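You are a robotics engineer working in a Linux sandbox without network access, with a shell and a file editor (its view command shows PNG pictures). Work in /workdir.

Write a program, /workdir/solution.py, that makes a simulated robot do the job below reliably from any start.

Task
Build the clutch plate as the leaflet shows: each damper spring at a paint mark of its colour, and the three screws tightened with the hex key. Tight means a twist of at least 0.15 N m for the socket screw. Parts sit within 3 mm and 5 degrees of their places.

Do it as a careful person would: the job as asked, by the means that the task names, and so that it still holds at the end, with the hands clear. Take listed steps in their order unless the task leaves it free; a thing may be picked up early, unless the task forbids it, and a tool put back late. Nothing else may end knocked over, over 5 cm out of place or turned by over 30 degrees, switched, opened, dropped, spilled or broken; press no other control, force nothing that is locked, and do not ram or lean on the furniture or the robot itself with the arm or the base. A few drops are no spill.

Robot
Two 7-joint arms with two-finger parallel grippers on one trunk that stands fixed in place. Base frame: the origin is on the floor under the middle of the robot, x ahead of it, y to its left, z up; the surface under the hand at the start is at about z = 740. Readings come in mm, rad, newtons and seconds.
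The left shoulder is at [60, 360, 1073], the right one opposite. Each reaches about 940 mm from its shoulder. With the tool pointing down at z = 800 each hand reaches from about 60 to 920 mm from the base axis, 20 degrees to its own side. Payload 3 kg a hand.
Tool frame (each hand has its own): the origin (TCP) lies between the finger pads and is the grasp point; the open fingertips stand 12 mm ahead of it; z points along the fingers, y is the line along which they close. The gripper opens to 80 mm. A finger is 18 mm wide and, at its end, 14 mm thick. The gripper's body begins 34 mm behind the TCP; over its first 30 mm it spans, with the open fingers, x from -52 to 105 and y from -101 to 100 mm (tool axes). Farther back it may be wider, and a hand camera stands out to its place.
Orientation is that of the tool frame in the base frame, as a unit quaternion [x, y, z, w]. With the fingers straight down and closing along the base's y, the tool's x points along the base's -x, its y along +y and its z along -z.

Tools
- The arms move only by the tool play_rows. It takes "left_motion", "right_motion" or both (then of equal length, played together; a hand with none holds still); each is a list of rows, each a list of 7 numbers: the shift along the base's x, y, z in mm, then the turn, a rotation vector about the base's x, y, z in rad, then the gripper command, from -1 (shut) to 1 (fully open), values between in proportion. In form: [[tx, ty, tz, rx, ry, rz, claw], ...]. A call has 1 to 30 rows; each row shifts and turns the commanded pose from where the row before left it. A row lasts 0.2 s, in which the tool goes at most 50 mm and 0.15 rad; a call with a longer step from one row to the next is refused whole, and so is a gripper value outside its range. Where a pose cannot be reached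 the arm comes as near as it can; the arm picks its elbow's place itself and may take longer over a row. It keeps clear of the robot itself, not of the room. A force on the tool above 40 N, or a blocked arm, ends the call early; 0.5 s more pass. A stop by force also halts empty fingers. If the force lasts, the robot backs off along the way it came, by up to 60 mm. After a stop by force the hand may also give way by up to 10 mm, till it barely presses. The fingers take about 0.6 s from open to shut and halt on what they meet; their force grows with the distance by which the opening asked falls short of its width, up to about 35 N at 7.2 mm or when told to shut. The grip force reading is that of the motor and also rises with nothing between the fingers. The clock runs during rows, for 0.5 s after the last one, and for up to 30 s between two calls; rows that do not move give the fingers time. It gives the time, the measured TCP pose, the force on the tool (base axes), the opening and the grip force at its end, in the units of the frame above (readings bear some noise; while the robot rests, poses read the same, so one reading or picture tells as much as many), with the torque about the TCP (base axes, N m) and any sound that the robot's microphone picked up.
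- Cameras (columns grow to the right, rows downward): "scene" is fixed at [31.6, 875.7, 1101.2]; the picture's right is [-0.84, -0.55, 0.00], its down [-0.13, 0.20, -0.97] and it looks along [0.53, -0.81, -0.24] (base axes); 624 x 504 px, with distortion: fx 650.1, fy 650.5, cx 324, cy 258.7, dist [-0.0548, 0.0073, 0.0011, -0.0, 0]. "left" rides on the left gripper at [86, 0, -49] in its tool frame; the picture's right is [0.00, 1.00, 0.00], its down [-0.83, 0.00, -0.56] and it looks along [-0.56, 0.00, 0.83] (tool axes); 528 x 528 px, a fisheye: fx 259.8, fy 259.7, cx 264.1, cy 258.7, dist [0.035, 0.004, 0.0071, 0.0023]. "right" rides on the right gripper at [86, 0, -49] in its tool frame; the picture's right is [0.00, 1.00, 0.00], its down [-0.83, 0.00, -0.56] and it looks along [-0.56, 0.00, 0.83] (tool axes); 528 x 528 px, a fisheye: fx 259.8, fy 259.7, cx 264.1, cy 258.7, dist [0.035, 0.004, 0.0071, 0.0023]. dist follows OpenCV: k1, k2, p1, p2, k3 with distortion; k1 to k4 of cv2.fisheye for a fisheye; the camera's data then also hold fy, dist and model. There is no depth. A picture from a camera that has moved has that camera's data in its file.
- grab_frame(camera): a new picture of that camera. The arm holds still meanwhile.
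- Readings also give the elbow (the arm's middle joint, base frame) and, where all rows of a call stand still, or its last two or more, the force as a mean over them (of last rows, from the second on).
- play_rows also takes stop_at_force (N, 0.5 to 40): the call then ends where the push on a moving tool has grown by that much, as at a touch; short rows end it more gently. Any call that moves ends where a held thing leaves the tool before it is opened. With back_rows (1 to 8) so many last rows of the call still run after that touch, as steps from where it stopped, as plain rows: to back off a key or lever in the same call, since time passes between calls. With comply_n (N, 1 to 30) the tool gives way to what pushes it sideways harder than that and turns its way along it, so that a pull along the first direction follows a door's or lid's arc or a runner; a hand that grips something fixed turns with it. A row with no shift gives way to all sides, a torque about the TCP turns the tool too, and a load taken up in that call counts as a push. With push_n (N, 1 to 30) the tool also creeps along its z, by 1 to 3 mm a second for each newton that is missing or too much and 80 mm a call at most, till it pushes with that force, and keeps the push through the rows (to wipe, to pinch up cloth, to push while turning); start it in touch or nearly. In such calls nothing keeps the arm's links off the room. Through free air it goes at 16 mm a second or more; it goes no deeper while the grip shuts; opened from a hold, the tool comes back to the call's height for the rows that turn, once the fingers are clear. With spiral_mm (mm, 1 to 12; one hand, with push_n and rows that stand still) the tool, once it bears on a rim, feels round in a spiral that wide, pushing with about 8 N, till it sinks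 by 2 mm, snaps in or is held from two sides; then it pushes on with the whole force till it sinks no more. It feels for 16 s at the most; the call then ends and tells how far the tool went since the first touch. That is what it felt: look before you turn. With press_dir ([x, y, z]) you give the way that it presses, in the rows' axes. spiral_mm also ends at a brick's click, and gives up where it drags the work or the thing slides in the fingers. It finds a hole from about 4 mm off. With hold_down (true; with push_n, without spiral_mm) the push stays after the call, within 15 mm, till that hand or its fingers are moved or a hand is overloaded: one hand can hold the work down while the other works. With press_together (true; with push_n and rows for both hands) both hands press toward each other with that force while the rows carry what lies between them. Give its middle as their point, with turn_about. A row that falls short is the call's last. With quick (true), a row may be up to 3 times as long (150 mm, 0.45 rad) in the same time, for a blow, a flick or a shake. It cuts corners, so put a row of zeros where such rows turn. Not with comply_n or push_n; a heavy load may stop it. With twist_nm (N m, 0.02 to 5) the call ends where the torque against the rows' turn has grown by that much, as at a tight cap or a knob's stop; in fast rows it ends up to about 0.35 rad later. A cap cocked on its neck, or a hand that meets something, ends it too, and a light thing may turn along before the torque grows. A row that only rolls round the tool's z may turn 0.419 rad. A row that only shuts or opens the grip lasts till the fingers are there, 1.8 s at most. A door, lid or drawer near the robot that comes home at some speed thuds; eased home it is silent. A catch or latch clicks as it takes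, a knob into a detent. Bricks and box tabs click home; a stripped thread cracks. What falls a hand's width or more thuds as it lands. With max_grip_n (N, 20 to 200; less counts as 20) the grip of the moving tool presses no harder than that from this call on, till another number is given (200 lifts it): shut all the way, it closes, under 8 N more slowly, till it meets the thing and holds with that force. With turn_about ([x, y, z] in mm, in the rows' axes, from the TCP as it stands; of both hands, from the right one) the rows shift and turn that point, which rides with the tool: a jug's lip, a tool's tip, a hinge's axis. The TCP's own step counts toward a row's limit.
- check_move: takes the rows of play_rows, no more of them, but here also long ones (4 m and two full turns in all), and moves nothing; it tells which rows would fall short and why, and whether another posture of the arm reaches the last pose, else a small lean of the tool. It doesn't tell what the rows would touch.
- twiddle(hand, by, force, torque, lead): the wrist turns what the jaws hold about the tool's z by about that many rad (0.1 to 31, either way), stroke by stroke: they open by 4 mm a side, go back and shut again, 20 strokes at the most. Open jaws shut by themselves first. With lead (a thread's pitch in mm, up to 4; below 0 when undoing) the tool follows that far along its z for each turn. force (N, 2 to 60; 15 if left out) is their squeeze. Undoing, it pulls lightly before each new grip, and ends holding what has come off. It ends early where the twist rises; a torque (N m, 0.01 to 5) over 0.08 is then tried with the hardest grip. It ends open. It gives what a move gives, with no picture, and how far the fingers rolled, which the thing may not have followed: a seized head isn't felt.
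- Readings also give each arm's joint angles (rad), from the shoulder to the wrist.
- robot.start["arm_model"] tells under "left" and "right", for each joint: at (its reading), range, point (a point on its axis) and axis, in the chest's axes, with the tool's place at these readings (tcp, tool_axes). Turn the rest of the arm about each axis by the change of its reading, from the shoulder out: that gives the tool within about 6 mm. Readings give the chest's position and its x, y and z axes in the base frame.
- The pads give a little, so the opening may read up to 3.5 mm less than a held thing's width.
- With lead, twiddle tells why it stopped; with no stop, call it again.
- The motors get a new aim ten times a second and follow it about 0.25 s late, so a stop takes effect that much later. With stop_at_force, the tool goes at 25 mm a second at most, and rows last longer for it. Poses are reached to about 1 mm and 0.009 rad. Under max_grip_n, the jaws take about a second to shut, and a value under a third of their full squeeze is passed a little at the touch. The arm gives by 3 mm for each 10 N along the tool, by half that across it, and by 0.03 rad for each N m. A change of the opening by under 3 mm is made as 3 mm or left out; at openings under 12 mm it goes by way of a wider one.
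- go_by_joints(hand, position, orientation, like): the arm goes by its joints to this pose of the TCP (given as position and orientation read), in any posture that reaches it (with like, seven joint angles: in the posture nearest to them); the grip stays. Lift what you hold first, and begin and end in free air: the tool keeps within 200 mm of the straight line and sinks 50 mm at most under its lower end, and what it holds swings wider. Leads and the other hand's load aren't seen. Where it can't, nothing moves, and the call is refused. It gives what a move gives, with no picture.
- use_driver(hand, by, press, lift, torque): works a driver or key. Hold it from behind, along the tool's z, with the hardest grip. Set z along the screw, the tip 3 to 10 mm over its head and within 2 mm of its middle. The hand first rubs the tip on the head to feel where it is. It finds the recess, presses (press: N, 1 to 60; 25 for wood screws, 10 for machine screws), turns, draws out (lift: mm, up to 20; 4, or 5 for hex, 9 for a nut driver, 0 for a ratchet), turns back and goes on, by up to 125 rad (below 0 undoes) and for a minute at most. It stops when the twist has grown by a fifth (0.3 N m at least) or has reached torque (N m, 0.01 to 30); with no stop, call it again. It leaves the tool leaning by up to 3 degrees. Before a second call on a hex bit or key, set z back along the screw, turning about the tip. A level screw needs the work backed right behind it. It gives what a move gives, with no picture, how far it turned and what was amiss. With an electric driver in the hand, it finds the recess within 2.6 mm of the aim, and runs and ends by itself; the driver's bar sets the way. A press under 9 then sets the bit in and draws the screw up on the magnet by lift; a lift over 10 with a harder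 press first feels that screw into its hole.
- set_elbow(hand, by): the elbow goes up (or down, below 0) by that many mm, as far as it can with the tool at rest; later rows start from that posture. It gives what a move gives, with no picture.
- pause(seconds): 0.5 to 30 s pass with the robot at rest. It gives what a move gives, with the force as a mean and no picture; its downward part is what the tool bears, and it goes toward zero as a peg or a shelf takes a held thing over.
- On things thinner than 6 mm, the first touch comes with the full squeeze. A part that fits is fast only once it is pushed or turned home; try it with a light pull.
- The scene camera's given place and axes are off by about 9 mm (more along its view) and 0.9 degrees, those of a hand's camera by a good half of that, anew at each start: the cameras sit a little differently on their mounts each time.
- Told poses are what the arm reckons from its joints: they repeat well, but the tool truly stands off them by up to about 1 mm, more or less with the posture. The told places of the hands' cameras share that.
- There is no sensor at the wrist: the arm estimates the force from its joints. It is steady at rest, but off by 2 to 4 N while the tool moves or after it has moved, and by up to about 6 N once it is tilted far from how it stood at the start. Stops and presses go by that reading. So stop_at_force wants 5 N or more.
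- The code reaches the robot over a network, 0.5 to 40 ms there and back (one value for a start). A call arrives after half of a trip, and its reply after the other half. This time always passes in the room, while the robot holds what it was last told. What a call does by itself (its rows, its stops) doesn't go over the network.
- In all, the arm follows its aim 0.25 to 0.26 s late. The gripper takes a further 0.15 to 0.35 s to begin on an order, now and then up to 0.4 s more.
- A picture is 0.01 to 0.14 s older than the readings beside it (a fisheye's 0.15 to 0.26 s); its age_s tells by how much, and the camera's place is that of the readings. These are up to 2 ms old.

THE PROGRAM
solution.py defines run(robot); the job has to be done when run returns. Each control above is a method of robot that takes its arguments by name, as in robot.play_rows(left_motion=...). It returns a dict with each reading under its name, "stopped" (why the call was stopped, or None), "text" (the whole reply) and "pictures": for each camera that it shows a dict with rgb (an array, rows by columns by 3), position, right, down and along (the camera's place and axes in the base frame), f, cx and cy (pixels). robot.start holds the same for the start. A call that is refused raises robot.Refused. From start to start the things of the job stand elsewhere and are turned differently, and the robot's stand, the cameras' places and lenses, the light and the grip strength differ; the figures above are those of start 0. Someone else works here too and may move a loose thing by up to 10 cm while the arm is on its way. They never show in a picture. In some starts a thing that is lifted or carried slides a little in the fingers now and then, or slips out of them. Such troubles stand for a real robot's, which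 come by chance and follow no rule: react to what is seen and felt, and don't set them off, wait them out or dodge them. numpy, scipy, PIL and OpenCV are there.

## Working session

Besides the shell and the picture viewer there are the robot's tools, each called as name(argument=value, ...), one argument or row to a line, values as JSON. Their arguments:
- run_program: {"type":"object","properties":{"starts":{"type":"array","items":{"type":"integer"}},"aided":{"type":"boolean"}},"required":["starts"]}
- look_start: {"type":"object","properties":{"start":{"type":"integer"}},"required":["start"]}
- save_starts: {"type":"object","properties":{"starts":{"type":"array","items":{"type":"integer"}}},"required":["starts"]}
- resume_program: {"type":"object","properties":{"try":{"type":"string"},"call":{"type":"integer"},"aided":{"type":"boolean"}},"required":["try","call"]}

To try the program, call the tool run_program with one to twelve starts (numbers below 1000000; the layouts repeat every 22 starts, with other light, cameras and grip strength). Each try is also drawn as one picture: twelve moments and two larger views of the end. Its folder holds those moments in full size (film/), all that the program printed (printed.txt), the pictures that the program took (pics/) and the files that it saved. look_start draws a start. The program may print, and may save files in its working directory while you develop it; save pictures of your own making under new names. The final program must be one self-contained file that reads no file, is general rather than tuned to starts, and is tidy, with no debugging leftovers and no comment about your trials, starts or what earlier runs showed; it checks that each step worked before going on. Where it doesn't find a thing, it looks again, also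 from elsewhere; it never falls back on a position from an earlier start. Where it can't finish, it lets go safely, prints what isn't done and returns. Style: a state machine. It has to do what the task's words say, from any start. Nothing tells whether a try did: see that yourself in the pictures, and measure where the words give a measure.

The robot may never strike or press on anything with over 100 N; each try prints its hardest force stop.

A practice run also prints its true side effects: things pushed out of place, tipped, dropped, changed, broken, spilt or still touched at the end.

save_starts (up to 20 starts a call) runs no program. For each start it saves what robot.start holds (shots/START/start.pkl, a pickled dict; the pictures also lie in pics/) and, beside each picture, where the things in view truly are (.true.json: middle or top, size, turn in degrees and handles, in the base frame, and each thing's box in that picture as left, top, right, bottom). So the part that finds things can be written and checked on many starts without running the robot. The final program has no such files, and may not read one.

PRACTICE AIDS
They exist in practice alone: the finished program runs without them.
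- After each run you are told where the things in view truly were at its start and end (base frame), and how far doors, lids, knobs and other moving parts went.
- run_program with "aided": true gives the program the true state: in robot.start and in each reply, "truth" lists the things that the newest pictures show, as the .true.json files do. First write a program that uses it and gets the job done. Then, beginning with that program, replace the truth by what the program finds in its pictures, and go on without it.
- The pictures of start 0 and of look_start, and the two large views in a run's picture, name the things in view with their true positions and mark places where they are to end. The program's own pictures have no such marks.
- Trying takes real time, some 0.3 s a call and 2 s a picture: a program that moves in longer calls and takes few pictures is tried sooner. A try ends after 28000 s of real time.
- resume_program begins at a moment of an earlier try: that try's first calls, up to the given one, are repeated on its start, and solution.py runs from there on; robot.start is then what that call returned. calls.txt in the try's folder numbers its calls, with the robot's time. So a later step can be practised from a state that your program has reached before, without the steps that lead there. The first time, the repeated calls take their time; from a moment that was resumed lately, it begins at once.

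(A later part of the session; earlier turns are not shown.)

```bash
cd /workdir && ls && ls src dev && wc -l src/*.py solution.py && cat dev/hook_key.txt && cat dev/mk.sh
```

```text
dev
pics
runs
shots
solution.py
src
start0
v
dev:
_sol.py
base.py
cal.pkl
cal0.pkl
cal0.py
cases.pkl
cases2.pkl
e1.py
e2.py
e_collect.py
ed.py
fake.py
hook_collect.txt
hook_key.txt
hook_screws.txt
lib.py
lv.py
m0.pkl
m1.py
mk.sh
o1
o2
prof
rp.py
sc.py
sc2.py
sm.py
src_v1
src_v2
st.py
start0.pkl
t1.py
t10.py
t11.py
t12.py
t13.py
t14.py
t15.py
t16.py
t17.py
t18.py
t19.py
t2.py
t20.py
t21.py
t22.py
t23.py
t24.py
t25.py
t26.py
t27.py
t28.py
t29.py
t3.py
t30.py
t31.py
t32.py
t33.py
t34.py
t35.py
t36.py
t37.py
t38.py
t4.py
t5.py
t6.py
t7.py
t8.py
t9.py
truth.py
u.py
z_debug.py

src:
a_head.py
b_vision.py
c_shapes.py
d_parts.py
e_room.py
f_arm.py
h_job.py
   120 src/a_head.py
   199 src/b_vision.py
   194 src/c_shapes.py
   109 src/d_parts.py
   121 src/e_room.py
   252 src/f_arm.py
   527 src/h_job.py
  1639 solution.py
  3161 total
def HOOK(job, state):
    if state.__name__ == 'next_step' and len(job.todo) == 15:
        k = int(round(job.room.disc[0, 3] / 50)) % 3
        job.todo = [job.todo[10], job.todo[11 + k], job.todo[14]]
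    if state.__name__ == 'find' and job.todo[0].kind is SCREW and not job.setbacks:
        job.room.loose = [Part(SCREW, p) for p in job.room.holes()[:3]]
    return state
#!/bin/bash
# mk.sh [extra python]
cd /workdir; cat src/[a-z]_*.py dev/z_debug.py > solution.py; echo "$1" >> solution.py; python3 -c "import solution"
```

```bash
cd /workdir && cat src/a_head.py src/b_vision.py src/c_shapes.py
```

```text
"""Builds the clutch plate: washer, hub, springs, washer, preload ring, cover and three screws.

Lengths are in mm and angles in rad. A pose is a 4 x 4 matrix in the base frame. Places on the
assembly board are given from the middle of the clutch disc's top face."""

from collections import namedtuple
from contextlib import suppress
from functools import lru_cache
from itertools import takewhile

import cv2
import numpy as np
from numpy.lib.stride_tricks import sliding_window_view
from scipy import ndimage
from scipy.optimize import least_squares
from scipy.spatial.transform import Rotation

X, Y, Z = np.eye(3)


class Trouble(Exception):
    """A step did not work."""


class Missed(Trouble):
    """A thing was not seen or cannot be reached; nothing has been touched."""


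# ---------------------------------------------------------------- geometry

def frame(position=(0, 0, 0), turn=(0, 0, 0)):
    """Pose from a position and a rotation vector."""
    pose = np.eye(4)
    pose[:3, :3] = cv2.Rodrigues(np.array(turn, float))[0]
    pose[:3, 3] = position
    return pose


def inverse(pose):
    return np.linalg.inv(pose)


def carry(pose, points):
    return np.asarray(points) @ pose[:3, :3].T + pose[:3, 3]


def place_of(pose):
    return pose[..., :3, 3]


def rotation_of(pose):
    return Rotation.from_matrix(pose[:3, :3]).as_rotvec()


def shifted(pose, shift):
    return frame(shift) @ pose


def raised(pose, level):
    return shifted(pose, max(0, level - pose[2, 3]) * Z)


def spun(pose, angle, point):
    """The pose turned about the upright through a point."""
    return frame(point, angle * Z) @ frame(-point) @ pose


def attitude(yaw, rise):
    """Pose whose x axis has this heading and rises by this angle."""
    return frame(turn=yaw * Z) @ frame(turn=-rise * Y)


def slant_of(tool):
    """How far the fingers are from pointing straight down."""
    return np.arccos(np.clip(-tool[..., 2, 2], -1, 1))


def hand_pose(position, yaw=0.0, pitch=0.0, roll=0.0):
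    """Tool pose with the fingers down; at yaw 0 the camera is on the robot's side."""
    return frame(position, yaw * Z) @ frame(turn=pitch * Y) @ frame(turn=roll * X) @ frame(turn=np.pi * Y)


def dot(a, b):
    return (a * b).sum(-1)


def length(vector):
    return np.linalg.norm(vector, axis=-1)


def unit(vector):
    return vector / (length(vector)[..., None] + 1e-12)


def heading(angle):
    angle = np.asarray(angle, float)
    return np.stack([np.cos(angle), np.sin(angle), 0 * angle], -1)


def bearing(vector):
    return np.arctan2(vector[1], vector[0])


def wrapped(angle, period=2 * np.pi):
    return (angle + period / 2) % period - period / 2


def round_the_clock(count):
    return np.arange(count) * 2 * np.pi / count


def apart(a, b):
    """Level distance between two poses."""
    return length((place_of(a) - place_of(b))[..., :2])


def turn_between(a, b):
    return np.arccos(np.clip(((a * b)[..., :3, :3].sum((-1, -2)) - 1) / 2, -1, 1))


# ---------------------------------------------------------------- pictures

class View:
    """A hand camera's fisheye picture with the pose of the camera."""

    def __init__(self, picture, pose, gain=1.0):
        self.lens = picture
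        self.rgb = picture['rgb'].astype(np.float32) * np.float32(gain)
        self.pose = pose

    @property
    def eye(self):
        return place_of(self.pose)

    def project(self, points):
        lens, k = self.lens, self.lens['dist']
        x, y, z = np.moveaxis((points - self.eye) @ self.pose[:3, :3], -1, 0)
        across = np.hypot(x, y) + 1e-9
        angle = np.arctan2(across, z)
        scale = angle * np.polyval([*k[::-1], 1], angle ** 2) / across
        return np.stack([lens['cx'] + lens['f'] * scale * x, lens['cy'] + lens['fy'] * scale * y], -1)

    def colours(self, pixels):
        return cv2.remap(self.rgb, pixels.astype(np.float32), None, cv2.INTER_LINEAR)

    def colours_at(self, points):
        return self.colours(self.project(points[None]))[0]

    def flat(self, centre, half, step):
        """The picture as it falls on a level square: grid points and their colours."""
        ticks = np.arange(-int(half / step), int(half / step) + 1) * step
        grid = np.array(centre) + ticks[:, None, None] * X + ticks[None, :, None] * Y
        return grid, self.colours(self.project(grid))


def told_pose(picture):
    axes = np.c_[picture['right'], picture['down'], picture['along']]
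    return frame(picture['position'], Rotation.from_matrix(axes).as_rotvec())


def hue(colours, tint):
    """How much of the tint a colour has, whatever its brightness."""
    return np.log(colours + 8) @ np.float32(tint)


def rate(strips, blur=1.6):
    return ndimage.gaussian_filter1d(strips, blur, axis=1, order=1, mode='nearest')


def find_edges(view, points, normals, sharpness, reach):
    """Near each outline point, the pixel with the sharpest edge across the outline."""
    pixels = view.project(points)
    ways = unit(view.project(points + 0.1 * normals) - pixels)
    steps = np.arange(-reach - 2, reach + 2.1, 0.5)
    along = np.array([-1, 0, 1])[:, None, None] * (ways @ [[0, 1], [-1, 0]])
    strips = np.mean([view.colours((pixels + side)[:, None] + steps[:, None] * ways[:, None]) for side in along], 0)
    slope = sharpness(strips)
    peak = (slope / (1 + (steps / (1.5 * reach)) ** 2))[:, 2:-2].argmax(1) + 2
    before, top, after = (slope[np.arange(len(peak)), peak + i] for i in (-1, 0, 1))
    fraction = np.clip(0.5 * (after - before) / np.maximum(2 * top - before - after, 1e-9), -1, 1)
    inside = (np.minimum(pixels, np.array(view.rgb.shape[1::-1]) - pixels) > reach + 3).all(1)
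    weights = np.clip(top / 0.015, 0, 1) * inside * (top >= np.maximum(before, after))
    return pixels + (steps[peak] + 0.5 * fraction)[:, None] * ways, ways, weights


def robust_fit(misfit, count, scale):
    """Least squares that gives little weight to outliers."""
    return least_squares(misfit, np.zeros(count), loss='cauchy', f_scale=scale, max_nfev=8).x


def moved(pose, change):
    """The pose shifted (mm) and turned (hundredths of a radian) about its own axes."""
    return pose @ frame(change[:3], change[3:6] / 100)


def fit(views, shape, pose, play, reaches=(6, 3, 2)):
    """Fit a shape's outline to the pictures. Returns the pose and the share of the outline that lies on edges.

    play: how far each of the six freedoms may go, or a row of six for each way in which the shape can move."""
    play = np.array(play, float)
    spread = play.T if play.ndim > 1 else np.diag(play)[:, play > 0]
    start, change = pose, np.zeros(spread.shape[1])
    for reach in reaches:
        pose = moved(start, spread @ change)
        found = []
        for view in views:
            points, normals = shape.outline(carry(inverse(pose), view.eye))
            edges = find_edges(view, carry(pose, points), normals @ pose[:3, :3].T, shape.sharpness, reach)
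            found.append((view, points, *edges))

        def gaps(extra):
            trial = moved(start, spread @ (change + extra))
            return np.concatenate([dot(view.project(carry(trial, points)) - edges, ways)
                                   for view, points, edges, ways, _ in found])

        weights = np.concatenate([item[-1] for item in found])
        change = change + robust_fit(lambda extra: np.r_[weights * gaps(extra), 0.3 * (change + extra)],
                                     len(change), reach / 5)
    return moved(start, spread @ change), np.mean((weights > 0.3) & (np.abs(gaps(0 * change)) < 1.2))


def spot(view, shape, centre, half, step=2.0):
    """Search a level square round centre for a shape. Returns (score, pose) pairs, best first."""
    cells = int(length(shape.rims[:, :2]).max() / step) + 2
    grid, colours = view.flat(centre, half + cells * step, step)
    tone = hue(colours, shape.tint)
    slopes = np.dstack([ndimage.gaussian_filter(tone, 1.2, order=order) for order in ((1, 0), (0, 1))])
    slopes /= length(slopes)[..., None] + shape.contrast
    yaws = np.arange(0, 2 * np.pi / shape.folds, 2.2 / cells) if shape.folds else [0]
    scores = []
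    for yaw in yaws:
        rims = turned(shape.rims, yaw)
        template = np.zeros((2 * cells + 1, 2 * cells + 1, 2), np.float32)
        np.add.at(template, tuple((rims[:, :2].T / step).round().astype(int) + cells), -rims[:, 3:5] / len(rims))
        scores.append(cv2.matchTemplate(slopes, template, cv2.TM_CCORR))
    best, scores = np.max(scores, 0), np.array(scores)
    peaks = np.argwhere((best == ndimage.maximum_filter(best, int(1.3 * cells))) & (best > shape.least))
    found = [(best[i, j], frame(grid[i + cells, j + cells], yaws[scores[:, i, j].argmax()] * Z)) for i, j in peaks]
    return sorted(found, key=lambda item: -item[0])


def dark_spots(view, centre, half):
    """Search a level square round centre for dark things of a screw's size, like spot."""
    grid, colours = view.flat(centre, half + 24, 1.5)
    tone = hue(colours, BRIGHT)
    ground = ndimage.percentile_filter(tone, 25, footprint=cv2.circle(np.zeros((25, 25)), (12, 12), 11, 1))
    scores = ndimage.gaussian_filter(np.clip((ground - tone) / 0.25, 0, 1), 3)[16:-16, 16:-16]
    peaks = np.argwhere((scores == ndimage.maximum_filter(scores, 13)) & (scores > 0.55))
    found = [(scores[i, j], frame(grid[i + 16, j + 16]) @ UPRIGHT) for i, j in peaks]
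    return sorted(found, key=lambda item: -item[0])


def edge_maps(view, centre, axes, cells, step):
    """How clearly a dark thing's edge shows round centre, for each of 16 ways that the edge may face."""
    ticks = np.arange(-cells, cells + 1) * step
    colours = view.colours(view.project(centre + np.dstack(np.meshgrid(ticks, ticks, indexing='ij')) @ axes.T))
    tone = colours @ BRIGHT / (ndimage.gaussian_filter(colours.mean(2), 6) + 10)
    tone -= ndimage.gaussian_filter(tone, 2.2 / step)
    slopes = np.array([ndimage.gaussian_filter(tone, 0.8, order=order) / step for order in ((1, 0), (0, 1))])
    across = np.tensordot(heading(round_the_clock(16))[:, :2], slopes, 1)
    return either_way(across / (np.hypot(across, 1.5 * np.roll(across, 4, 0)) + 0.06)) - 0.15


def either_way(slope):
    """An edge counts most if the thing is the darker side."""
    return np.maximum(slope, -0.6 * slope)


def sweep(views, shape, centre, levels, step=0.6):
    """The best pose of a small dark part near centre, of all in which it rests on one of the levels."""
    ticks, margin = np.arange(-9, 9.1, 0.8), int(18 / step)
    feet = np.stack(np.meshgrid(ticks, ticks, levels - centre[2]), -1).reshape(-1, 3)
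    cells, sights = margin + int(13 / step), []
    for view in views:
        eye = view.eye - centre
        axes = attitude(bearing(eye), np.arcsin(unit(eye)[2]))[:3, 1:3]
        windows = sliding_window_view(edge_maps(view, centre, axes, cells, step), (2 * margin + 1,) * 2, (1, 2))
        sights.append((eye, axes, windows))
    found = []
    for index, rise in enumerate(np.arcsin(np.linspace(-1, 1, 260))):
        turn = attitude(2.4 * index, rise)
        places, scores = feet - carry(turn, shape.hull)[:, 2].min() * Z, 0
        for eye, axes, windows in sights:
            points, normals = (item @ turn[:3, :3].T @ axes for item in shape.outline(eye @ turn[:3, :3]))
            facing = (bearing(normals.T) * 8 / np.pi).round().astype(int) % 16
            sums = windows[(facing, *(points.T / step).round().astype(int) + cells - margin)].sum(0)
            shifts = places @ axes / step / (1 - places @ eye / dot(eye, eye))[:, None]
            scores = scores + sums[tuple(np.clip(shifts.T.round().astype(int) + margin, 0, 2 * margin))]
        found.append((scores.max(), frame(centre + places[scores.argmax()]) @ turn))
    return max(found, key=lambda item: item[0])[1]


def calibrate(views, tools, mount, disc):
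    """Find the camera's true place on the hand, and the disc, from views of the paint marks."""
    marks = MARK_RADIUS * heading(SIXTHS)
    sightings = []
    for view in views:
        rough = spot(view, WINDOWS, place_of(disc), 40)
        start = frame(place_of(rough[0][1]), rotation_of(disc)) if rough else disc
        pose, share = fit([view], MARKS, start, [10, 10, 10, 4, 4, 6], (8, 5, 3, 2))
        if share < 0.45:
            raise Trouble('the paint marks are not in sight')
        sightings.append(view.project(carry(pose, marks)))

    def guess(change):
        return moved(mount, change[:6]), moved(disc, np.r_[change[6:8], 0, 0, 0, change[8]])

    def misfit(change):
        camera, plate = guess(change)
        for view, tool in zip(views, tools):
            view.pose = tool @ camera
        return np.ravel([view.project(carry(plate, marks)) - seen for view, seen in zip(views, sightings)])

    change = least_squares(lambda change: np.r_[misfit(change), 0.02 * change], np.zeros(9)).x
    if misfit(change).std() > 0.9:
        raise Trouble('the views of the disc do not agree')
    return guess(change)


# ---------------------------------------------------------------- the parts' outlines

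RED, YELLOW, BLUE, STEEL = (1, -1.3, 0.3), (-0.3, 1.3, -1), (-1, 0, 1), (-1, 0, 1)
ORANGE, BRIGHT = (1.6, -2, 0.4), np.float32([1, 0, -0.6])
UPRIGHT = attitude(0, np.pi / 2)
KEY_LENGTH = 108
SIXTHS = round_the_clock(6) + np.pi / 6
THIRDS = round_the_clock(3) + np.pi / 3
MARK_RADIUS, WINDOW_RADIUS, POST_RADIUS = 85.5, 52.0, 70.0


def turned(outline, angle):
    return carry(frame(turn=angle * Z), np.reshape(outline, (-1, 3))).reshape(-1, 6)


def circle(radius, centre=(0, 0, 0)):
    """Outline points with their outward normals; a negative radius makes a hole."""
    ways = heading(round_the_clock(int(16 + 1.5 * abs(radius))))
    return np.c_[centre + radius * ways, ways]


def oblong(long, wide):
    rows = [(t * long, side * wide / 2, 0, 0, side, 0) for side in (-1, 1) for t in np.linspace(-0.4, 0.4, 8)]
    rows += [(side * long / 2, t * wide, 0, side, 0, 0) for side in (-1, 1) for t in np.linspace(-0.33, 0.33, 6)]
    return np.array(rows)


def window(angle, radius, wide, long):
    """Outline of an oblong hole that lies across the given heading."""
    rows = turned(oblong(long, wide), np.pi / 2) * [1, 1, 1, -1, -1, -1]
    return turned(rows + [radius, 0, 0, 0, 0, 0], angle)


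def paint_mark(angle):
    normals = heading(np.r_[round_the_clock(12) + np.pi / 12, np.repeat([0, np.pi], 5)])
    along = np.r_[np.sign(normals[:12, 1]), np.tile(np.linspace(-0.8, 0.8, 5), 2)]
    return turned(np.c_[MARK_RADIUS * X + 10.3 * along[:, None] * Y + 3.5 * normals, normals], angle)


def hub_rims():
    rim = circle(74)
    notches = [window(angle, 68, 10, 16.5)[np.r_[8:28]] for angle in THIRDS]
    return [rim[np.cos(3 * bearing(rim.T)) > -0.88], *notches, *[window(a, WINDOW_RADIUS, 20.6, 36.6) for a in SIXTHS]]


def cover_rims():
    holes = [circle(-4.3, POST_RADIUS * heading(angle)) for angle in THIRDS]
    return [circle(80), *holes, *[window(a, WINDOW_RADIUS, 16, 37) for a in SIXTHS]]


class Plate:
    """A flat part with a boss (radius, height) in its middle; the origin lies in its top face."""

    contrast, least, sure = 0.02, 0.4, 0.6
    play = (2, 2, 2, 2, 2, 4)
    leans = [frame(turn=lean * way) for lean in (0.1, 0.22, 0.34) for way in heading(round_the_clock(8))]

    def __init__(self, rims, thickness, tint, folds, boss=(0, 0)):
        self.rims, self.thickness, self.tint, self.folds, self.boss = np.vstack(rims), thickness, tint, folds, boss
        self.blocks = [self.rims[:, :3], circle(boss[0], boss[1] * Z)[:, :3]]
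        self.hull = self.rims[:, :3] - thickness * Z

    def sharpness(self, strips):
        change = rate(strips) / (strips.mean((1, 2), keepdims=True) + 10)
        return length(change) if self.tint is None else -change @ unit(np.array(self.tint, float))

    def steadied(self, pose):
        """The pose made level if it nearly is."""
        return frame(place_of(pose), bearing(pose[:3, 0]) * Z) if pose[2, 2] > 0.995 else pose

    def outline(self, eye):
        """The points of the outline that the eye sees, with their outward normals."""
        points, normals = self.rims[:, :3].copy(), self.rims[:, 3:]
        points[dot(normals, eye - points) > 0, 2] -= self.thickness
        sight = unit(eye - points)
        normals = unit(normals * sight[:, 2:] - Z * dot(normals, sight)[:, None])
        seen = np.ones(len(points), bool)
        for level in np.linspace(0.2, 1, 5) * self.boss[1]:
            crossing = points + sight * ((level - points[:, 2]) / sight[:, 2])[:, None]
            seen &= length(crossing[:, :2]) > self.boss[0] + 1.5
        return points[seen], normals[seen]


class Ring(Plate):
    """A ring's inner wall lies in the shade, so its hole shows by the upper edge."""

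    def outline(self, eye):
        points, normals = super().outline(eye)
        points[length(points[:, :2]) < 25, 2] = 0
        return points, normals


class Rod:
    """A dark part made of cylinders (from, to, radius) along its x axis."""

    AROUND = np.roll(heading(round_the_clock(28)), 1, axis=1)

    def __init__(self, *sections):
        self.sections = sections
        self.blocks = [np.vstack([x * X + r * self.AROUND for x in ends]) for *ends, r in sections]
        self.hull = np.vstack(self.blocks)

    def sharpness(self, strips):
        tone = strips @ BRIGHT / (strips.mean((1, 2))[:, None] + 10)
        return 1.5 * either_way(rate(tone) - rate(tone, 5))

    def steadied(self, pose):
        """The pose without roll, and at a rise at which the part rests if it is near one."""
        rise = np.arcsin(np.clip(pose[2, 0], -1, 1))
        nearest = min(self.rises, key=lambda other: abs(other - rise))
        return frame(place_of(pose)) @ attitude(bearing(pose[:3, 0]), nearest if abs(nearest - rise) < self.slack else rise)

    def rim(self, x, radius, eye, outward):
        """A circle round the axis: its points, and their normals across the line of sight, on the outward side."""
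        points = x * X + radius * self.AROUND
        normals = unit(np.cross(np.cross(X, self.AROUND), eye - points))
        return np.c_[points, normals * np.sign(dot(normals, outward))[:, None]]

    def outline(self, eye):
        rows = []
        for start, end, radius in self.sections:
            for x, outward in ((start, -1), (end, 1)):
                on_edge = (self.AROUND @ eye > radius) != (outward * (eye[0] - x) > 0)
                rows.append(self.rim(x, radius, eye, self.AROUND + outward * X)[on_edge])
            swing = np.arccos(min(1, radius / length(eye[1:])))
            for way in np.roll(heading(bearing(eye[1:]) + np.array([-swing, swing])), 1, axis=1):
                rows.append(np.r_[radius * way, way] + np.outer(np.arange(start + 1.5, end - 1, 1.5), np.eye(6)[0]))
        points, normals = np.hsplit(np.vstack(rows), 2)
        probes = points + 0.8 * normals
        sight = eye - probes
        seen = np.ones(len(points), bool)
        for start, end, radius in self.sections:
            span = np.sort((np.array([[start], [end]]) - probes[:, 0]) / (sight[:, 0] + 1e-9), axis=0)
            nearest = np.clip(-dot(probes[:, 1:], sight[:, 1:]) / dot(sight[:, 1:], sight[:, 1:]), *span)
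            seen &= length(probes[:, 1:] + nearest[:, None] * sight[:, 1:]) > radius
        return points[seen], normals[seen]


class Screw(Rod):
    """A socket screw, or its head alone; the x axis points from the tip to the head."""

    sure, play = 0.5, (2, 2, 2, 0, 15, 15)
    rises, slack = (np.pi / 2, -np.pi / 2, 0.02, 0.27), 0.1

    def outline(self, eye):
        """The outline with the socket and the neck, where they show."""
        rows, way = [np.hstack(super().outline(eye))], unit(eye)
        if way[0] > 0.4:
            rows.append(self.rim(10, 3.2, eye, self.AROUND)[::2])
        if way[0] < 0.7:
            rows.append(self.rim(2, 6.5, eye, X)[self.AROUND @ unit(way - way[0] * X) > (0.75 if way[0] > 0 else 0.3)])
        return np.hsplit(np.vstack(rows), 2)


class Painted(Rod):
    """A cylinder of a strong colour."""

    contrast, least, sure, folds = 0.06, 0.56, 0.7, 2
    play = (3, 3, 3, 0, 10, 10)
    rises, slack = (0,), 0.06
    leans = [attitude(0, rise) for rise in (0.35, -0.35)]

    def __init__(self, long, wide, tint):
        super().__init__((-long / 2, long / 2, wide / 2))
        self.rims, self.tint = oblong(long, wide), tint

    def sharpness(self, strips):
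        return -0.3 * rate(np.clip((hue(strips, self.tint) - 0.25) / 0.35, 0, 1))


class Key(Painted):
    """The hex key by its handle; the shaft hangs from the handle's middle."""

    def __init__(self):
        super().__init__(76, 16, ORANGE)
        self.hull = np.vstack([self.hull, carry(UPRIGHT, KEY_SHAFT.hull[::7])])


class Shaft(Rod):
    """The key's shaft, of which the hand's camera sees the lower end past the handle."""

    def outline(self, eye):
        points, normals = super().outline(eye)
        seen = points[:, 0] < 32 - KEY_LENGTH
        return points[seen], normals[seen]


KEY_SHAFT = Shaft((-KEY_LENGTH, -8, 3.2))
SCREW_HEAD = Screw((2, 9.8, 6.4))
STEEL_ON_STEEL = {'hub': Plate(hub_rims(), 0, None, 3, (21.5, 26)), 'cover': Plate(cover_rims(), 0, None, 3, (26, 20))}
MARKS = Plate([paint_mark(a) for a in SIXTHS], 0, (1, 0, -1), 6, (15, 46))
WINDOWS = Plate([window(a, WINDOW_RADIUS, 16, 36.6) for a in SIXTHS], 0, (1, 0, -1), 6, (15, 46))
```

```bash
cd /workdir && cat src/d_parts.py src/e_room.py src/f_arm.py
```

```text
# ---------------------------------------------------------------- the parts and the leaflet's steps

FACING_LEVEL, DISC_LEVEL, BOARD_LEVEL, TABLE_LEVEL = 780.3, 778.3, 752.3, 740.3
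DISC_RADIUS = 140
SPARE_PLACES = [(x, side * y) for x in (-40, 30, 90) for y in (210, 290) for side in (-1, 1)]
KEY_STAND = (-144, -350)
LEAD = 1.25

# rest: height of the origin over what the part lies on. alike: turns that leave the part the same.
# entry: lift from which it is lowered onto its seat. drop: least lift at which it is let go.
# leeway: how early it may touch down on its seat, having slid in the jaws.
# pat: the jaws' opening for a pat on the seated part, and the height of its top there over the origin.
Kind = namedtuple('Kind', 'name shape side rest holds alike entry drop leeway pat', defaults=[None])
# A way to hold a part: the hand's pose in the part's frame, and the jaws before and in the grip, give or take.
# plunge: how much deeper the fingertips go if nothing stops them.
Hold = namedtuple('Hold', 'cost pose opening width give plunge', defaults=[2.5, 0])
Part = namedtuple('Part', 'kind pose hold', defaults=[None])


def spins(count, axis=Z):
    return np.array([frame(turn=angle * axis) for angle in round_the_clock(count)])


def ring(name, thickness, tint):
    holds = [Hold(cost, hand_pose((12 + gap - thickness) * Z), 68, 57.1, plunge=1.8) for cost, gap in ((0, 0.4), (3, 1.4))]
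    shape = Ring([circle(29.3), circle(-21.8)], thickness, tint, None)
    return Kind(name, shape, 'right', thickness, holds, spins(36), 30, 3, 2.5, (48, 0))


def spring(name, tint):
    """Taken by its ends, a spring lies centred in the jaws; its sides are the second choice."""
    holds = [Hold(cost + abs(offset) / 2, hand_pose((0, offset, height), np.pi / 2), opening, 34.5)
             for cost, height, opening in ((0, 15, 48), (4, 16.5, 42)) for offset in (0, -3, 3)]
    holds += [Hold(cost + abs(offset) / 6, hand_pose((offset, 0, height)), opening, 18.5)
              for cost, height, opening in ((5, 9, 30), (9, 15.5, 25)) for offset in (0, -6, 6)]
    alike = np.vstack([spins(2) @ frame(turn=roll * X) for roll in (0, -0.12, 0.12, -0.24, 0.24)])
    return Kind(name, Painted(34, 19.4, tint), 'left', 10, holds, alike, 18, 5.5, 2.5, (12, 9.7))


def boss_holds(height, width):
    return [Hold(0, hand_pose(height * Z, yaw), width + 14, width) for yaw in np.arange(4) * np.pi / 6]


def screw_holds():
    """By the head, at these angles to the screw."""
    return [Hold(cost, frame(6 * X, np.radians(angle - 90) * Y) @ frame((offset, 0, -depth)), 22, 12.2)
            for angle in (0, 10, -10, 20, -20, 32, 45, 56, 63, 69, 74)
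            for cost, offset, depth in ((0, 0, 7), (0.3, 0, 9.3), (2, 3, 9.3), (2, -3, 9.3), (3, 5.5, 9.3), (3, -5.5, 9.3))]


def pinches(screw):
    """Rough holds from above that take a screw anyhow as it lies, good enough to carry it to a free place."""
    hull, head, holds = carry(screw, SCREW.shape.hull), carry(screw, 6 * X), []
    for yaw in round_the_clock(36):
        closing = heading(yaw + np.pi / 2)
        across = (hull - head) @ closing
        tips = np.r_[head[:2], hull[:, 2].min() + 1.8] + closing * (across.min() + across.max()) / 2
        skew = abs(np.sin(2 * (yaw - bearing(screw[:3, 0])))) * length(screw[:2, 0])
        for pitch in (0, 0.15, -0.15, 0.3, -0.3, 0.45, -0.45):
            pose = inverse(screw) @ hand_pose(tips, yaw, pitch)
            for offset in (0, 2.5, -2.5, 5, -5, 7, -7):
                lift = max(0, 9 * abs(pitch) - offset * pitch)
                holds.append(Hold(offset ** 2 / 12 + skew + lift, pose @ frame((offset, 0, -12 - lift)), 28, 14, 9.5))
    return holds


def key_holds():
    slants = [0 * Z, *[slant * way for slant in (0.17, 0.28, 0.38) for way in heading(round_the_clock(8))]]
    return [Hold(4 * length(slant), hand_pose(0 * Z, 0, *slant[:2]), 34, 15.2) for slant in slants]


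WASHER = ring('friction washer', 3, RED)
BLUE_RING = ring('preload ring', 2, BLUE)
RED_SPRING, YELLOW_SPRING = spring('red spring', RED), spring('yellow spring', YELLOW)
HUB = Kind('hub', Plate(hub_rims(), 6, STEEL, 3, (21.5, 26)), 'left', 6, boss_holds(17, 43), spins(3), 48, 0, 8.5, (50, 0))
COVER = Kind('cover', Plate(cover_rims(), 2.5, STEEL, 3, (26, 11.5)), 'right', 2.5, boss_holds(13.5, 51.9),
             spins(3), 34, 0, 8.5, (58, 0))
SCREW = Kind('screw', Screw((-9.7, 2, 3.8), *SCREW_HEAD.sections), 'right', 10, screw_holds(), spins(36, X), 11, 0, 2.5)
KEY = Kind('hex key', Key(), 'right', KEY_LENGTH, key_holds(), spins(2), 40, 0, 12)
KEY_IN_STAND = frame((*KEY_STAND, BOARD_LEVEL + KEY_LENGTH - DISC_LEVEL), np.pi / 2 * Z)


def leaflet(colours):
    """The parts in their order with their seats; colours tells which spring each paint mark asks for."""
    springs = [Part(kind, frame(WINDOW_RADIUS * heading(angle) + 6 * Z, (angle + np.pi / 2) * Z))
               for kind in (RED_SPRING, YELLOW_SPRING) for angle, mark in zip(SIXTHS, colours) if mark is kind]
    screws = [Part(SCREW, frame(POST_RADIUS * heading(angle) + 22 * Z) @ UPRIGHT) for angle in THIRDS]
    return [Part(WASHER, frame(3 * Z)), Part(HUB, frame(9 * Z)), *springs, Part(WASHER, frame(12 * Z)),
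            Part(BLUE_RING, frame(14 * Z)), Part(COVER, frame(16.5 * Z)), *screws, Part(KEY, KEY_IN_STAND)]


def resting(kind, place, turn, level):
    """The pose in which a part, so turned, just touches a surface."""
    return frame((*place[:2], level - carry(turn, kind.shape.hull)[:, 2].min())) @ turn


def stands():
    """Poses of a screw that stands on its tip on the disc's facing."""
    return [(6, resting(SCREW, 118 * heading(angle), UPRIGHT, FACING_LEVEL - DISC_LEVEL))
            for angle in np.radians(np.arange(90, 271, 15))]


def beds(kind):
    """Poses in which a part can be laid on the board. A screw is best left with its head towards the robot."""
    rises = (0, 0.27, 0.6, -0.45, -0.65) if kind is SCREW else (0,)
    return [(14 + abs(yaw) + 5 * abs(rise), resting(kind, place, attitude(np.pi + yaw, rise), BOARD_LEVEL - DISC_LEVEL))
            for place in SPARE_PLACES for yaw in (0, -0.8, 0.8, -1.6, 1.6) for rise in rises]


# ---------------------------------------------------------------- room to move

BOARD = ((-174, -392), (152, 392))
TABLE_EDGE, WALL = -221, -615
PEGS = [(-74, y) for y in (-190, -265, -340)]
CUPS = [(-142, y) for y in (-180, -228, -276)]
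FIXTURES = [((0, 0), DISC_RADIUS, DISC_LEVEL), ((0, 0), 15, 824), (KEY_STAND, 11, 785),
            *[(117.5 * way[:2], 22.5, FACING_LEVEL) for way in heading(round_the_clock(48))],
            *[(POST_RADIUS * heading(angle)[:2], 7, 791.8) for angle in THIRDS],
            *[(peg, 24, 760.3) for peg in PEGS], *[(peg, 17, 767) for peg in PEGS], *[(cup, 10, 765) for cup in CUPS]]


@lru_cache(maxsize=None)
def hand_points(opening):
    """Points that fill the hand, from boxes in the tool frame: (x from, to, y from, to, z from, to, spacing)."""
    gap = opening / 2
    boxes = [(-half, half, *sorted([side * gap, side * (gap + thick)]), *span, 3)
             for side in (-1, 1) for half, thick, span in ((9, 14, (-8, 12)), (11, 28, (-34, -8)))]
    boxes += [(-23, 23, -103, 103, -60, -33, 9), (-29, 29, -103, 103, -98, -60, 9), (-33, 33, -105, 105, -150, -98, 11),
              (-54, -28, -27, 27, -92, -50, 9), (28, 80, -9, 9, -108, -68, 9), (76, 116, -16, 16, -92, -52, 9),
              (-46, 46, -46, 46, -260, -105, 13)]
    clouds = []
    for x0, x1, y0, y1, z0, z1, spacing in boxes:
        ticks = [np.linspace(a, b, int((b - a) / step) + 2) for a, b, step in
                 ((x0, x1, spacing), (y0, y1, spacing), (z0, z1, 2 * spacing))]
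        clouds.append(np.stack(np.meshgrid(*ticks), -1).reshape(-1, 3))
    return np.vstack(clouds)


def hand_with(load, opening):
    """The hand and its load as points in the tool frame."""
    points = hand_points(round(opening))
    return np.vstack([points, carry(load.pose, load.kind.shape.hull)]) if load else points


class Room:
    """The heights of all that stands on the table, on a grid of 1 mm round the disc."""

    CORNER, SIZE = np.array([-450, -800]), (1000, 1600)

    def __init__(self, disc):
        self.disc = disc
        self.built, self.loose = [Part(KEY, disc @ KEY_IN_STAND)], []

    def at(self, place, level):
        """A place on the board in the base frame."""
        return np.r_[carry(self.disc, np.r_[place, 0])[:2], level]

    def holes(self):
        """The poses of a screw that stands in a cup or, not yet turned, in a post."""
        places = [self.at(cup, 763.3) for cup in CUPS] + [self.at(POST_RADIUS * heading(a)[:2], 800.3) for a in THIRDS]
        return [frame(place) @ UPRIGHT for place in places]

    def cells(self, points):
        cells = carry(inverse(self.disc), points)[..., :2] - self.CORNER
        return np.clip(cells.round().astype(int), 0, np.array(self.SIZE) - 1)

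    def heights(self, margin=0, parts=()):
        """The map with the fixtures, the built and the given parts, all widened by the margin."""
        heights = np.full(self.SIZE, TABLE_LEVEL, np.float32)
        (x0, y0), (x1, y1) = np.array(BOARD) + [[-margin], [margin]] - self.CORNER
        heights[x0:x1, y0:y1] = BOARD_LEVEL
        xs, ys = (np.arange(size) + corner for size, corner in zip(self.SIZE, self.CORNER))
        heights[:, np.abs(ys + 40) < 290 + margin] += np.clip(3 * (xs - 165 + margin), 0, 265)[:, None]
        heights[:, ys < WALL + 10 + margin] = 3000
        blocks = [circle(radius, self.at(place, top))[:, :3] for place, radius, top in FIXTURES]
        blocks += [carry(part.pose, block) for part in (*self.built, *parts) for block in part.kind.shape.blocks]
        for block in sorted(blocks, key=lambda block: block[:, 2].max()):
            outline = cv2.convexHull(self.cells(block)[:, ::-1].astype(np.int32))
            cv2.fillConvexPoly(heights, outline, block[:, 2].max())
            cv2.polylines(heights, [outline], True, block[:, 2].max(), max(1, 2 * margin))
        return heights

    def maps(self, parts=(), margins=(8, 4, 2, 1)):
        """Maps with ever smaller margins, each with a cost for the crowding."""
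        return [(self.heights(margin, parts), 4 / margin ** 1.5) for margin in margins]

    def under(self, heights, points):
        cells = self.cells(points)
        return heights[cells[..., 0], cells[..., 1]]

    def headroom(self, heights, points):
        return (points[..., 2] - self.under(heights, points)).min(-1)

    def ground(self, point):
        """The point at the level on which things lie around it."""
        return np.r_[point[:2], np.median(self.under(self.heights(), point + 100 * heading(round_the_clock(24))))]

    def settled(self, part, eye):
        """The part moved along the line of sight to where it rests on what lies under it."""
        heights, pose = self.heights(), part.pose
        for _ in range(2):
            level = np.percentile(self.under(heights, carry(pose, part.kind.shape.hull)), 70)
            pose = along_sight(pose, eye, level + part.kind.rest)
        return Part(part.kind, pose)

    def surfaces(self, part):
        """The levels on which the lowest point of a part may lie."""
        radius = length(part.kind.shape.hull[:, :2]).max() + 6
        around = np.vstack([place_of(part.pose) + r * heading(round_the_clock(24)) for r in (0, radius / 2, radius)])
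        levels, counts = np.unique(self.under(self.heights(), around), return_counts=True)
        return levels[counts > 2]

    def seated(self, part):
        """The part moved onto the surface that it all but touches, if there is one."""
        gaps = self.surfaces(part) - carry(part.pose, part.kind.shape.hull)[:, 2].min()
        gap = min(gaps, key=abs, default=np.inf)
        return Part(part.kind, shifted(part.pose, gap * Z)) if abs(gap) < 2.5 else part

    def way_out(self, part):
        """The shift that draws a part out from under the disc's rim."""
        points = carry(inverse(self.disc) @ part.pose, part.kind.shape.hull)
        depth = DISC_RADIUS + 5 - length(points[points[:, 2] < -9, :2]).min(initial=np.inf)
        return max(depth, 0) * unit((place_of(part.pose) - place_of(self.disc)) * (1, 1, 0))


def along_sight(pose, eye, level):
    sight = place_of(pose) - eye
    return shifted(pose, sight * (level - pose[2, 3]) / sight[2])


# ---------------------------------------------------------------- an arm

PARKS = {'left': (400, 470, 1250), 'right': (400, -360, 1370)}
Choice = namedtuple('Choice', 'cost pose hold part', defaults=[None] * 3)
NO_CHOICE = Choice(np.inf)


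def cost_of(choice):
    return choice.cost


class Arm:
    """One arm with its gripper and its camera."""

    def __init__(self, robot, side):
        self.robot, self.side, self.room = robot, side, None
        model, start = robot.start['arm_model'][side], robot.start
        chest = np.array(start['chest axes']).T
        self.pivots = start['chest position'] + np.array(model['point']) @ chest.T
        self.axes = unit(np.array(model['axis']) @ chest.T)
        self.limits, self.zero = np.array(model['range']), np.array(model['at'])
        self.home = frame(start['chest position'] + chest @ model['tcp'],
                          Rotation.from_matrix(chest @ np.array(model['tool_axes']).T).as_rotvec())
        self.mirror = np.array([model['axis'][0][2], 1] * 4)[:7].round()
        self.note(start)
        self.goal, self.opening = self.pose, 80
        self.mount, self.gain = inverse(self.pose) @ told_pose(start['pictures'][side]), 1.0
        self.disc = None  # the disc as this arm sees it
        self.load = None  # the part in the jaws, with its pose in the tool frame
        self.failures = []  # poses that were tried in vain

    def note(self, reply):
        self.stopped = reply.get('stopped')
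        turn = Rotation.from_quat(reply[self.side + '_orientation']).as_rotvec()
        self.pose = frame(reply[self.side + '_position'], turn)
        self.joints = np.array(reply[self.side + '_joint angles'])
        self.width, self.twist = reply[self.side + '_width'], reply[self.side + '_moment'][2]

    # ---- kinematics

    def reach(self, joints):
        """The tool's pose at these joint angles."""
        pose = np.eye(4)
        for pivot, axis, angle in zip(self.pivots, self.axes, joints - self.zero):
            pose = pose @ frame(pivot, axis * angle) @ frame(-pivot)
        return pose @ self.home

    def postures(self, pose):
        """Joint angles that give the pose, over the range of the last joint, and how strained each is."""
        x, y, z, p = pose[:3].T
        q7 = np.linspace(*self.limits[6], 230) * self.mirror[6]
        u = np.outer(np.sin(q7), y) - np.outer(np.cos(q7), x)
        v = p - 207 * z - 88 * u - self.pivots[0]
        with np.errstate(invalid='ignore'):
            q4 = 0.467 + np.arccos((dot(v, v) - 326.6 ** 2 - 392.8 ** 2) / (2 * 326.6 * 392.8))
            c4, s4 = np.cos(q4), np.sin(q4)
            along = 384 + 316 * c4 + 82.5 * s4
            q6 = np.arctan2(dot(v, u), v @ z) - np.arccos(along / np.hypot(dot(v, u), v @ z))
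        a5 = np.outer(np.cos(q6), z) + np.sin(q6)[:, None] * u
        e5 = (v - along[:, None] * a5) / (82.5 * c4 - 82.5 - 316 * s4)[:, None]
        a4, a6 = np.cross(a5, e5), np.cross(u, z)
        a3 = c4[:, None] * a5 - s4[:, None] * e5
        lean = np.where(dot(np.cross(Z, a3), a4) < 0, -1, 1)
        q1 = np.arctan2(lean * a3[:, 1], lean * a3[:, 0])
        q2 = lean * np.arccos(np.clip(a3[:, 2], -1, 1))
        a2 = heading(q1 + np.pi / 2)
        q3 = np.arctan2(dot(np.cross(a2, a4), a3), dot(a2, a4))
        q5 = np.arctan2(dot(np.cross(a4, a6), a5), dot(a4, a6))
        joints = np.c_[q1, q2, q3, q4, q5, q6, q7] * self.mirror
        slack = np.minimum(np.minimum(joints - self.limits[:, 0], self.limits[:, 1] - joints).min(1), q4 - 0.65)
        elbow = self.pivots[0] + 316 * a3 + 82.5 * np.cross(a4, a3)
        gap = elbow[:, 1] - self.room.at((0, WALL), 0)[1]
        strain = q3 ** 2 + q5 ** 2 + 0.03 / np.maximum(slack, 0.01) + (np.maximum(200 - gap, 0) / 40) ** 2
        wrist = v + self.pivots[0]
        clear = (gap > 150) & (wrist[:, 2] > np.where(length(wrist - self.room.at(KEY_STAND, 860)) < 130, 940, 880))
        usable = (slack > 0.04) & clear & (np.abs(q3) < 1.6) & (np.abs(q5) < 1.6)
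        return joints, np.where(usable, strain, np.inf)

    def points(self):
        return hand_with(self.load, max(self.opening, self.width))

    def choose(self, options, points, maps, limit=np.inf):
        """The cheapest pose that the arm reaches and where these points of the hand have room.

        An option may hold a whole stack of poses."""
        stacks = [np.reshape(option.pose, (-1, 4, 4)) for option in options]
        owners, poses = np.repeat(np.arange(len(options)), list(map(len, stacks))), np.vstack(stacks)
        costs = np.hstack([option.cost + 4 * slant_of(stack) for option, stack in zip(options, stacks)])
        costs += sum(4 * ((apart(poses, other) < 4) & (turn_between(poses, other) < 0.2)) for other in self.failures)
        hopeful = np.flatnonzero((costs < limit) & (slant_of(poses) < 1.32))
        samples = points[::37] @ poses[hopeful, :3, :3].transpose(0, 2, 1) + place_of(poses[hopeful])[:, None]
        best = NO_CHOICE
        for index in sorted(hopeful[self.room.headroom(maps[-1][0], samples) > 0.2], key=costs.__getitem__):
            pose, cost = poses[index], costs[index]
            if cost >= limit:
                break
            cloud = carry(pose, points)
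            cost += next((crowding for heights, crowding in maps if self.room.headroom(heights, cloud) > 0.2), np.inf)
            if cost < limit:
                cost += max(self.postures(shifted(pose, lift * Z))[1].min() for lift in (0, 45))
            if cost < limit:
                best, limit = options[owners[index]]._replace(cost=cost, pose=pose), cost
        return best

    def stroke(self, pose, heights):
        """The widest clockwise turn about the upright through the tool: the pose that it begins in, and its angle."""
        poses, joints = [spun(pose, -angle, place_of(pose)) for angle in round_the_clock(36)], np.full((36, 7), np.nan)
        for index, turned_pose in enumerate(poses):
            postures, strains = self.postures(turned_pose)
            if strains.min() < 2.5 and self.room.headroom(heights, carry(turned_pose, hand_points(24))) > 0.2:
                joints[index] = postures[strains.argmin()]
        links = (np.abs(np.roll(joints, -1, 0) - joints).max(1) < 0.4) & (np.abs(joints[:, 6]) < 2.6)
        runs = [np.argmin(np.r_[np.roll(links, -index), False]) for index in range(36)]
        return poses[np.argmax(runs)], max(runs) * np.pi / 18

    # ---- motion

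    def play(self, rows, **options):
        for first in range(0, len(rows), 30):
            motion = [[*map(float, row), self.opening / 40 - 1] for row in rows[first:first + 30]]
            self.note(self.robot.play_rows(**{self.side + '_motion': motion}, **options))
            if self.stopped:
                self.goal = self.pose
                return False
        return True

    def follow(self, poses, **options):
        """Move through the poses, a row each. Tells whether the move ran to its end."""
        rows = [np.r_[place_of(after) - place_of(before), rotation_of(after @ inverse(before))]
                for before, after in zip([self.goal, *poses], poses)]
        self.goal = poses[-1]
        return self.play(rows, **options)

    def slide(self, pose, step=30.0, **options):
        """Move in a straight line."""
        shift, turn = place_of(pose) - place_of(self.goal), rotation_of(pose @ inverse(self.goal))
        count = int(np.ceil(max(length(shift) / step, length(turn) / 0.14, 1)))
        return self.follow([frame(place_of(self.goal) + share * shift, share * turn) @ frame(-place_of(self.goal)) @ self.goal
                            for share in np.arange(1, count + 1) / count], **options)

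    def turn(self, angle, point, lead=0.0, step=0.14, **options):
        """Turn clockwise about the upright through a point, sinking by the lead for each full turn."""
        count = int(np.ceil(abs(angle) / step))
        return self.follow([shifted(spun(self.goal, -part, point), -lead * part / (2 * np.pi) * Z)
                            for part in angle * np.arange(1, count + 1) / count], **options)

    def glide(self, pose, step=30.0):
        """Move in a straight line through free air."""
        if not self.slide(pose, step) or length(place_of(self.pose) - place_of(pose)) > 5:
            raise Trouble(f'the {self.side} arm did not get to its place')

    def feel(self, pose, force=7.0, step=3.0):
        """Move gently till the hand meets something. Returns the way that was left to go."""
        self.slide(pose, step, stop_at_force=force)
        return length(place_of(self.pose) - place_of(pose))

    def lift(self, height, step=15.0):
        self.glide(shifted(self.goal, height * Z), step)

    def wait(self, seconds):
        self.note(self.robot.pause(seconds=seconds))

    def grip(self, opening):
        if opening != self.opening:
            self.opening = opening
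            self.play([np.zeros(6)])

    def travel(self, pose):
        """Go to a pose, as low as the things on the way allow. A load is carried gently."""
        if apart(pose, self.goal) < 2 and turn_between(pose, self.goal) < 0.05:
            return self.glide(pose, 20)
        start, end, first, last = self.route(pose)
        self.failures.append(pose)
        if start[2, 3] > self.goal[2, 3] + 1:
            self.glide(start, 20)
        if (self.load and max(slant_of(start), slant_of(end)) < 0.6) or not self.swing(end, last):
            self.trace(end, first, last)
            if np.abs(self.joints - last).max() > 0.6:
                self.swing(end, last)
        if end[2, 3] > pose[2, 3]:
            self.glide(pose, 20)
        self.failures.pop()

    def route(self, pose):
        """The lowest free way to a pose: its two ends, and the joint angles there."""
        heights = self.room.heights(18, self.room.loose)
        points = self.points()
        for level in range(780, 1200, 20):
            start, end = raised(self.goal, level), raised(pose, level)
            (starts, early), (ends, late) = self.postures(start), self.postures(end)
            early += length(starts - self.joints) ** 2
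            if np.isinf(late.min()) or (level > self.goal[2, 3] and not np.isfinite(early).any()):
                continue
            first, last = starts[np.nanargmin(early)] if level > self.goal[2, 3] else self.joints, ends[late.argmin()]
            if all(self.room.headroom(heights, carry(self.reach(joints), points)) > 14
                   for joints in np.linspace(first, last, 16)):
                return start, end, first, last
        self.failures.append(pose)
        raise Missed(f'the {self.side} arm has no free way')

    def swing(self, pose, joints):
        """Go to a pose by the joints. Tells whether the robot found a way."""
        turn = Rotation.from_matrix(pose[:3, :3]).as_quat()
        try:
            self.note(self.robot.go_by_joints(hand=self.side, position=place_of(pose).tolist(),
                                              orientation=turn.tolist(), like=joints.tolist()))
        except self.robot.Refused:
            return False
        self.goal = self.pose if self.stopped else pose
        if self.stopped:
            raise Trouble(f'the {self.side} arm was stopped on its way')
        return True

    def trace(self, pose, first, last):
        """Go to a pose in short rows, along the way that the tool takes between two postures."""
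        errors = [inverse(self.reach(joints)) @ end for joints, end in ((first, self.goal), (last, pose))]
        errors = [np.r_[place_of(error), 100 * rotation_of(error)] for error in errors]
        poses = np.array([moved(self.reach(joints), error)
                          for joints, error in zip(np.linspace(first, last, 300), np.linspace(*errors, 300))])
        steps = np.maximum(length(np.diff(place_of(poses), axis=0)) / 24, turn_between(poses[1:], poses[:-1]) / 0.12)
        if not self.follow([*poses[1:][np.diff(np.cumsum(steps) // 1, prepend=0) > 0], pose]):
            raise Trouble(f'the {self.side} arm was stopped on its way')
        if length(place_of(self.pose) - place_of(pose)) > 5 and not self.swing(pose, last):
            raise Trouble(f'the {self.side} arm did not get to its place')

    def park(self):
        self.travel(hand_pose(PARKS[self.side]))

    # ---- sight

    def look(self):
        self.wait(0.5)
        picture = self.robot.grab_frame(camera=self.side)['pictures'][self.side]
        return View(picture, self.pose @ self.mount, self.gain)

    def look_at(self, point, height, yaw=0.0, insist=0.3, slant=0.2, aside=0.0):
        """Take a picture of a point from a height; slant and aside set the camera off, as shares of the height."""
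        options = []
        for turn in wrapped(round_the_clock(12)):
            sight = carry(frame(turn=(yaw + turn) * Z), (slant, aside, -1))
            for pitch, roll, _ in [0 * Z, *0.2 * heading(round_the_clock(8)), *0.4 * heading(round_the_clock(8))]:
                pose = hand_pose(point - height * sight, yaw + turn, pitch, roll) @ frame(-place_of(self.mount))
                askew = np.arccos(min(1, unit(sight) @ (pose @ self.mount)[:3, 2]))
                cost = insist * abs(turn) + 2 * np.hypot(pitch, roll) + 20 * max(0, askew - 0.55)
                options += [Choice(cost + back / 25, shifted(pose, -back * sight)) for back in (0, 50)]
        pose = self.choose(options, self.points(), self.room.maps(self.room.loose, [20])).pose
        if pose is None:
            raise Missed(f'the {self.side} camera cannot be brought there')
        self.travel(pose)
        return self.look()
```

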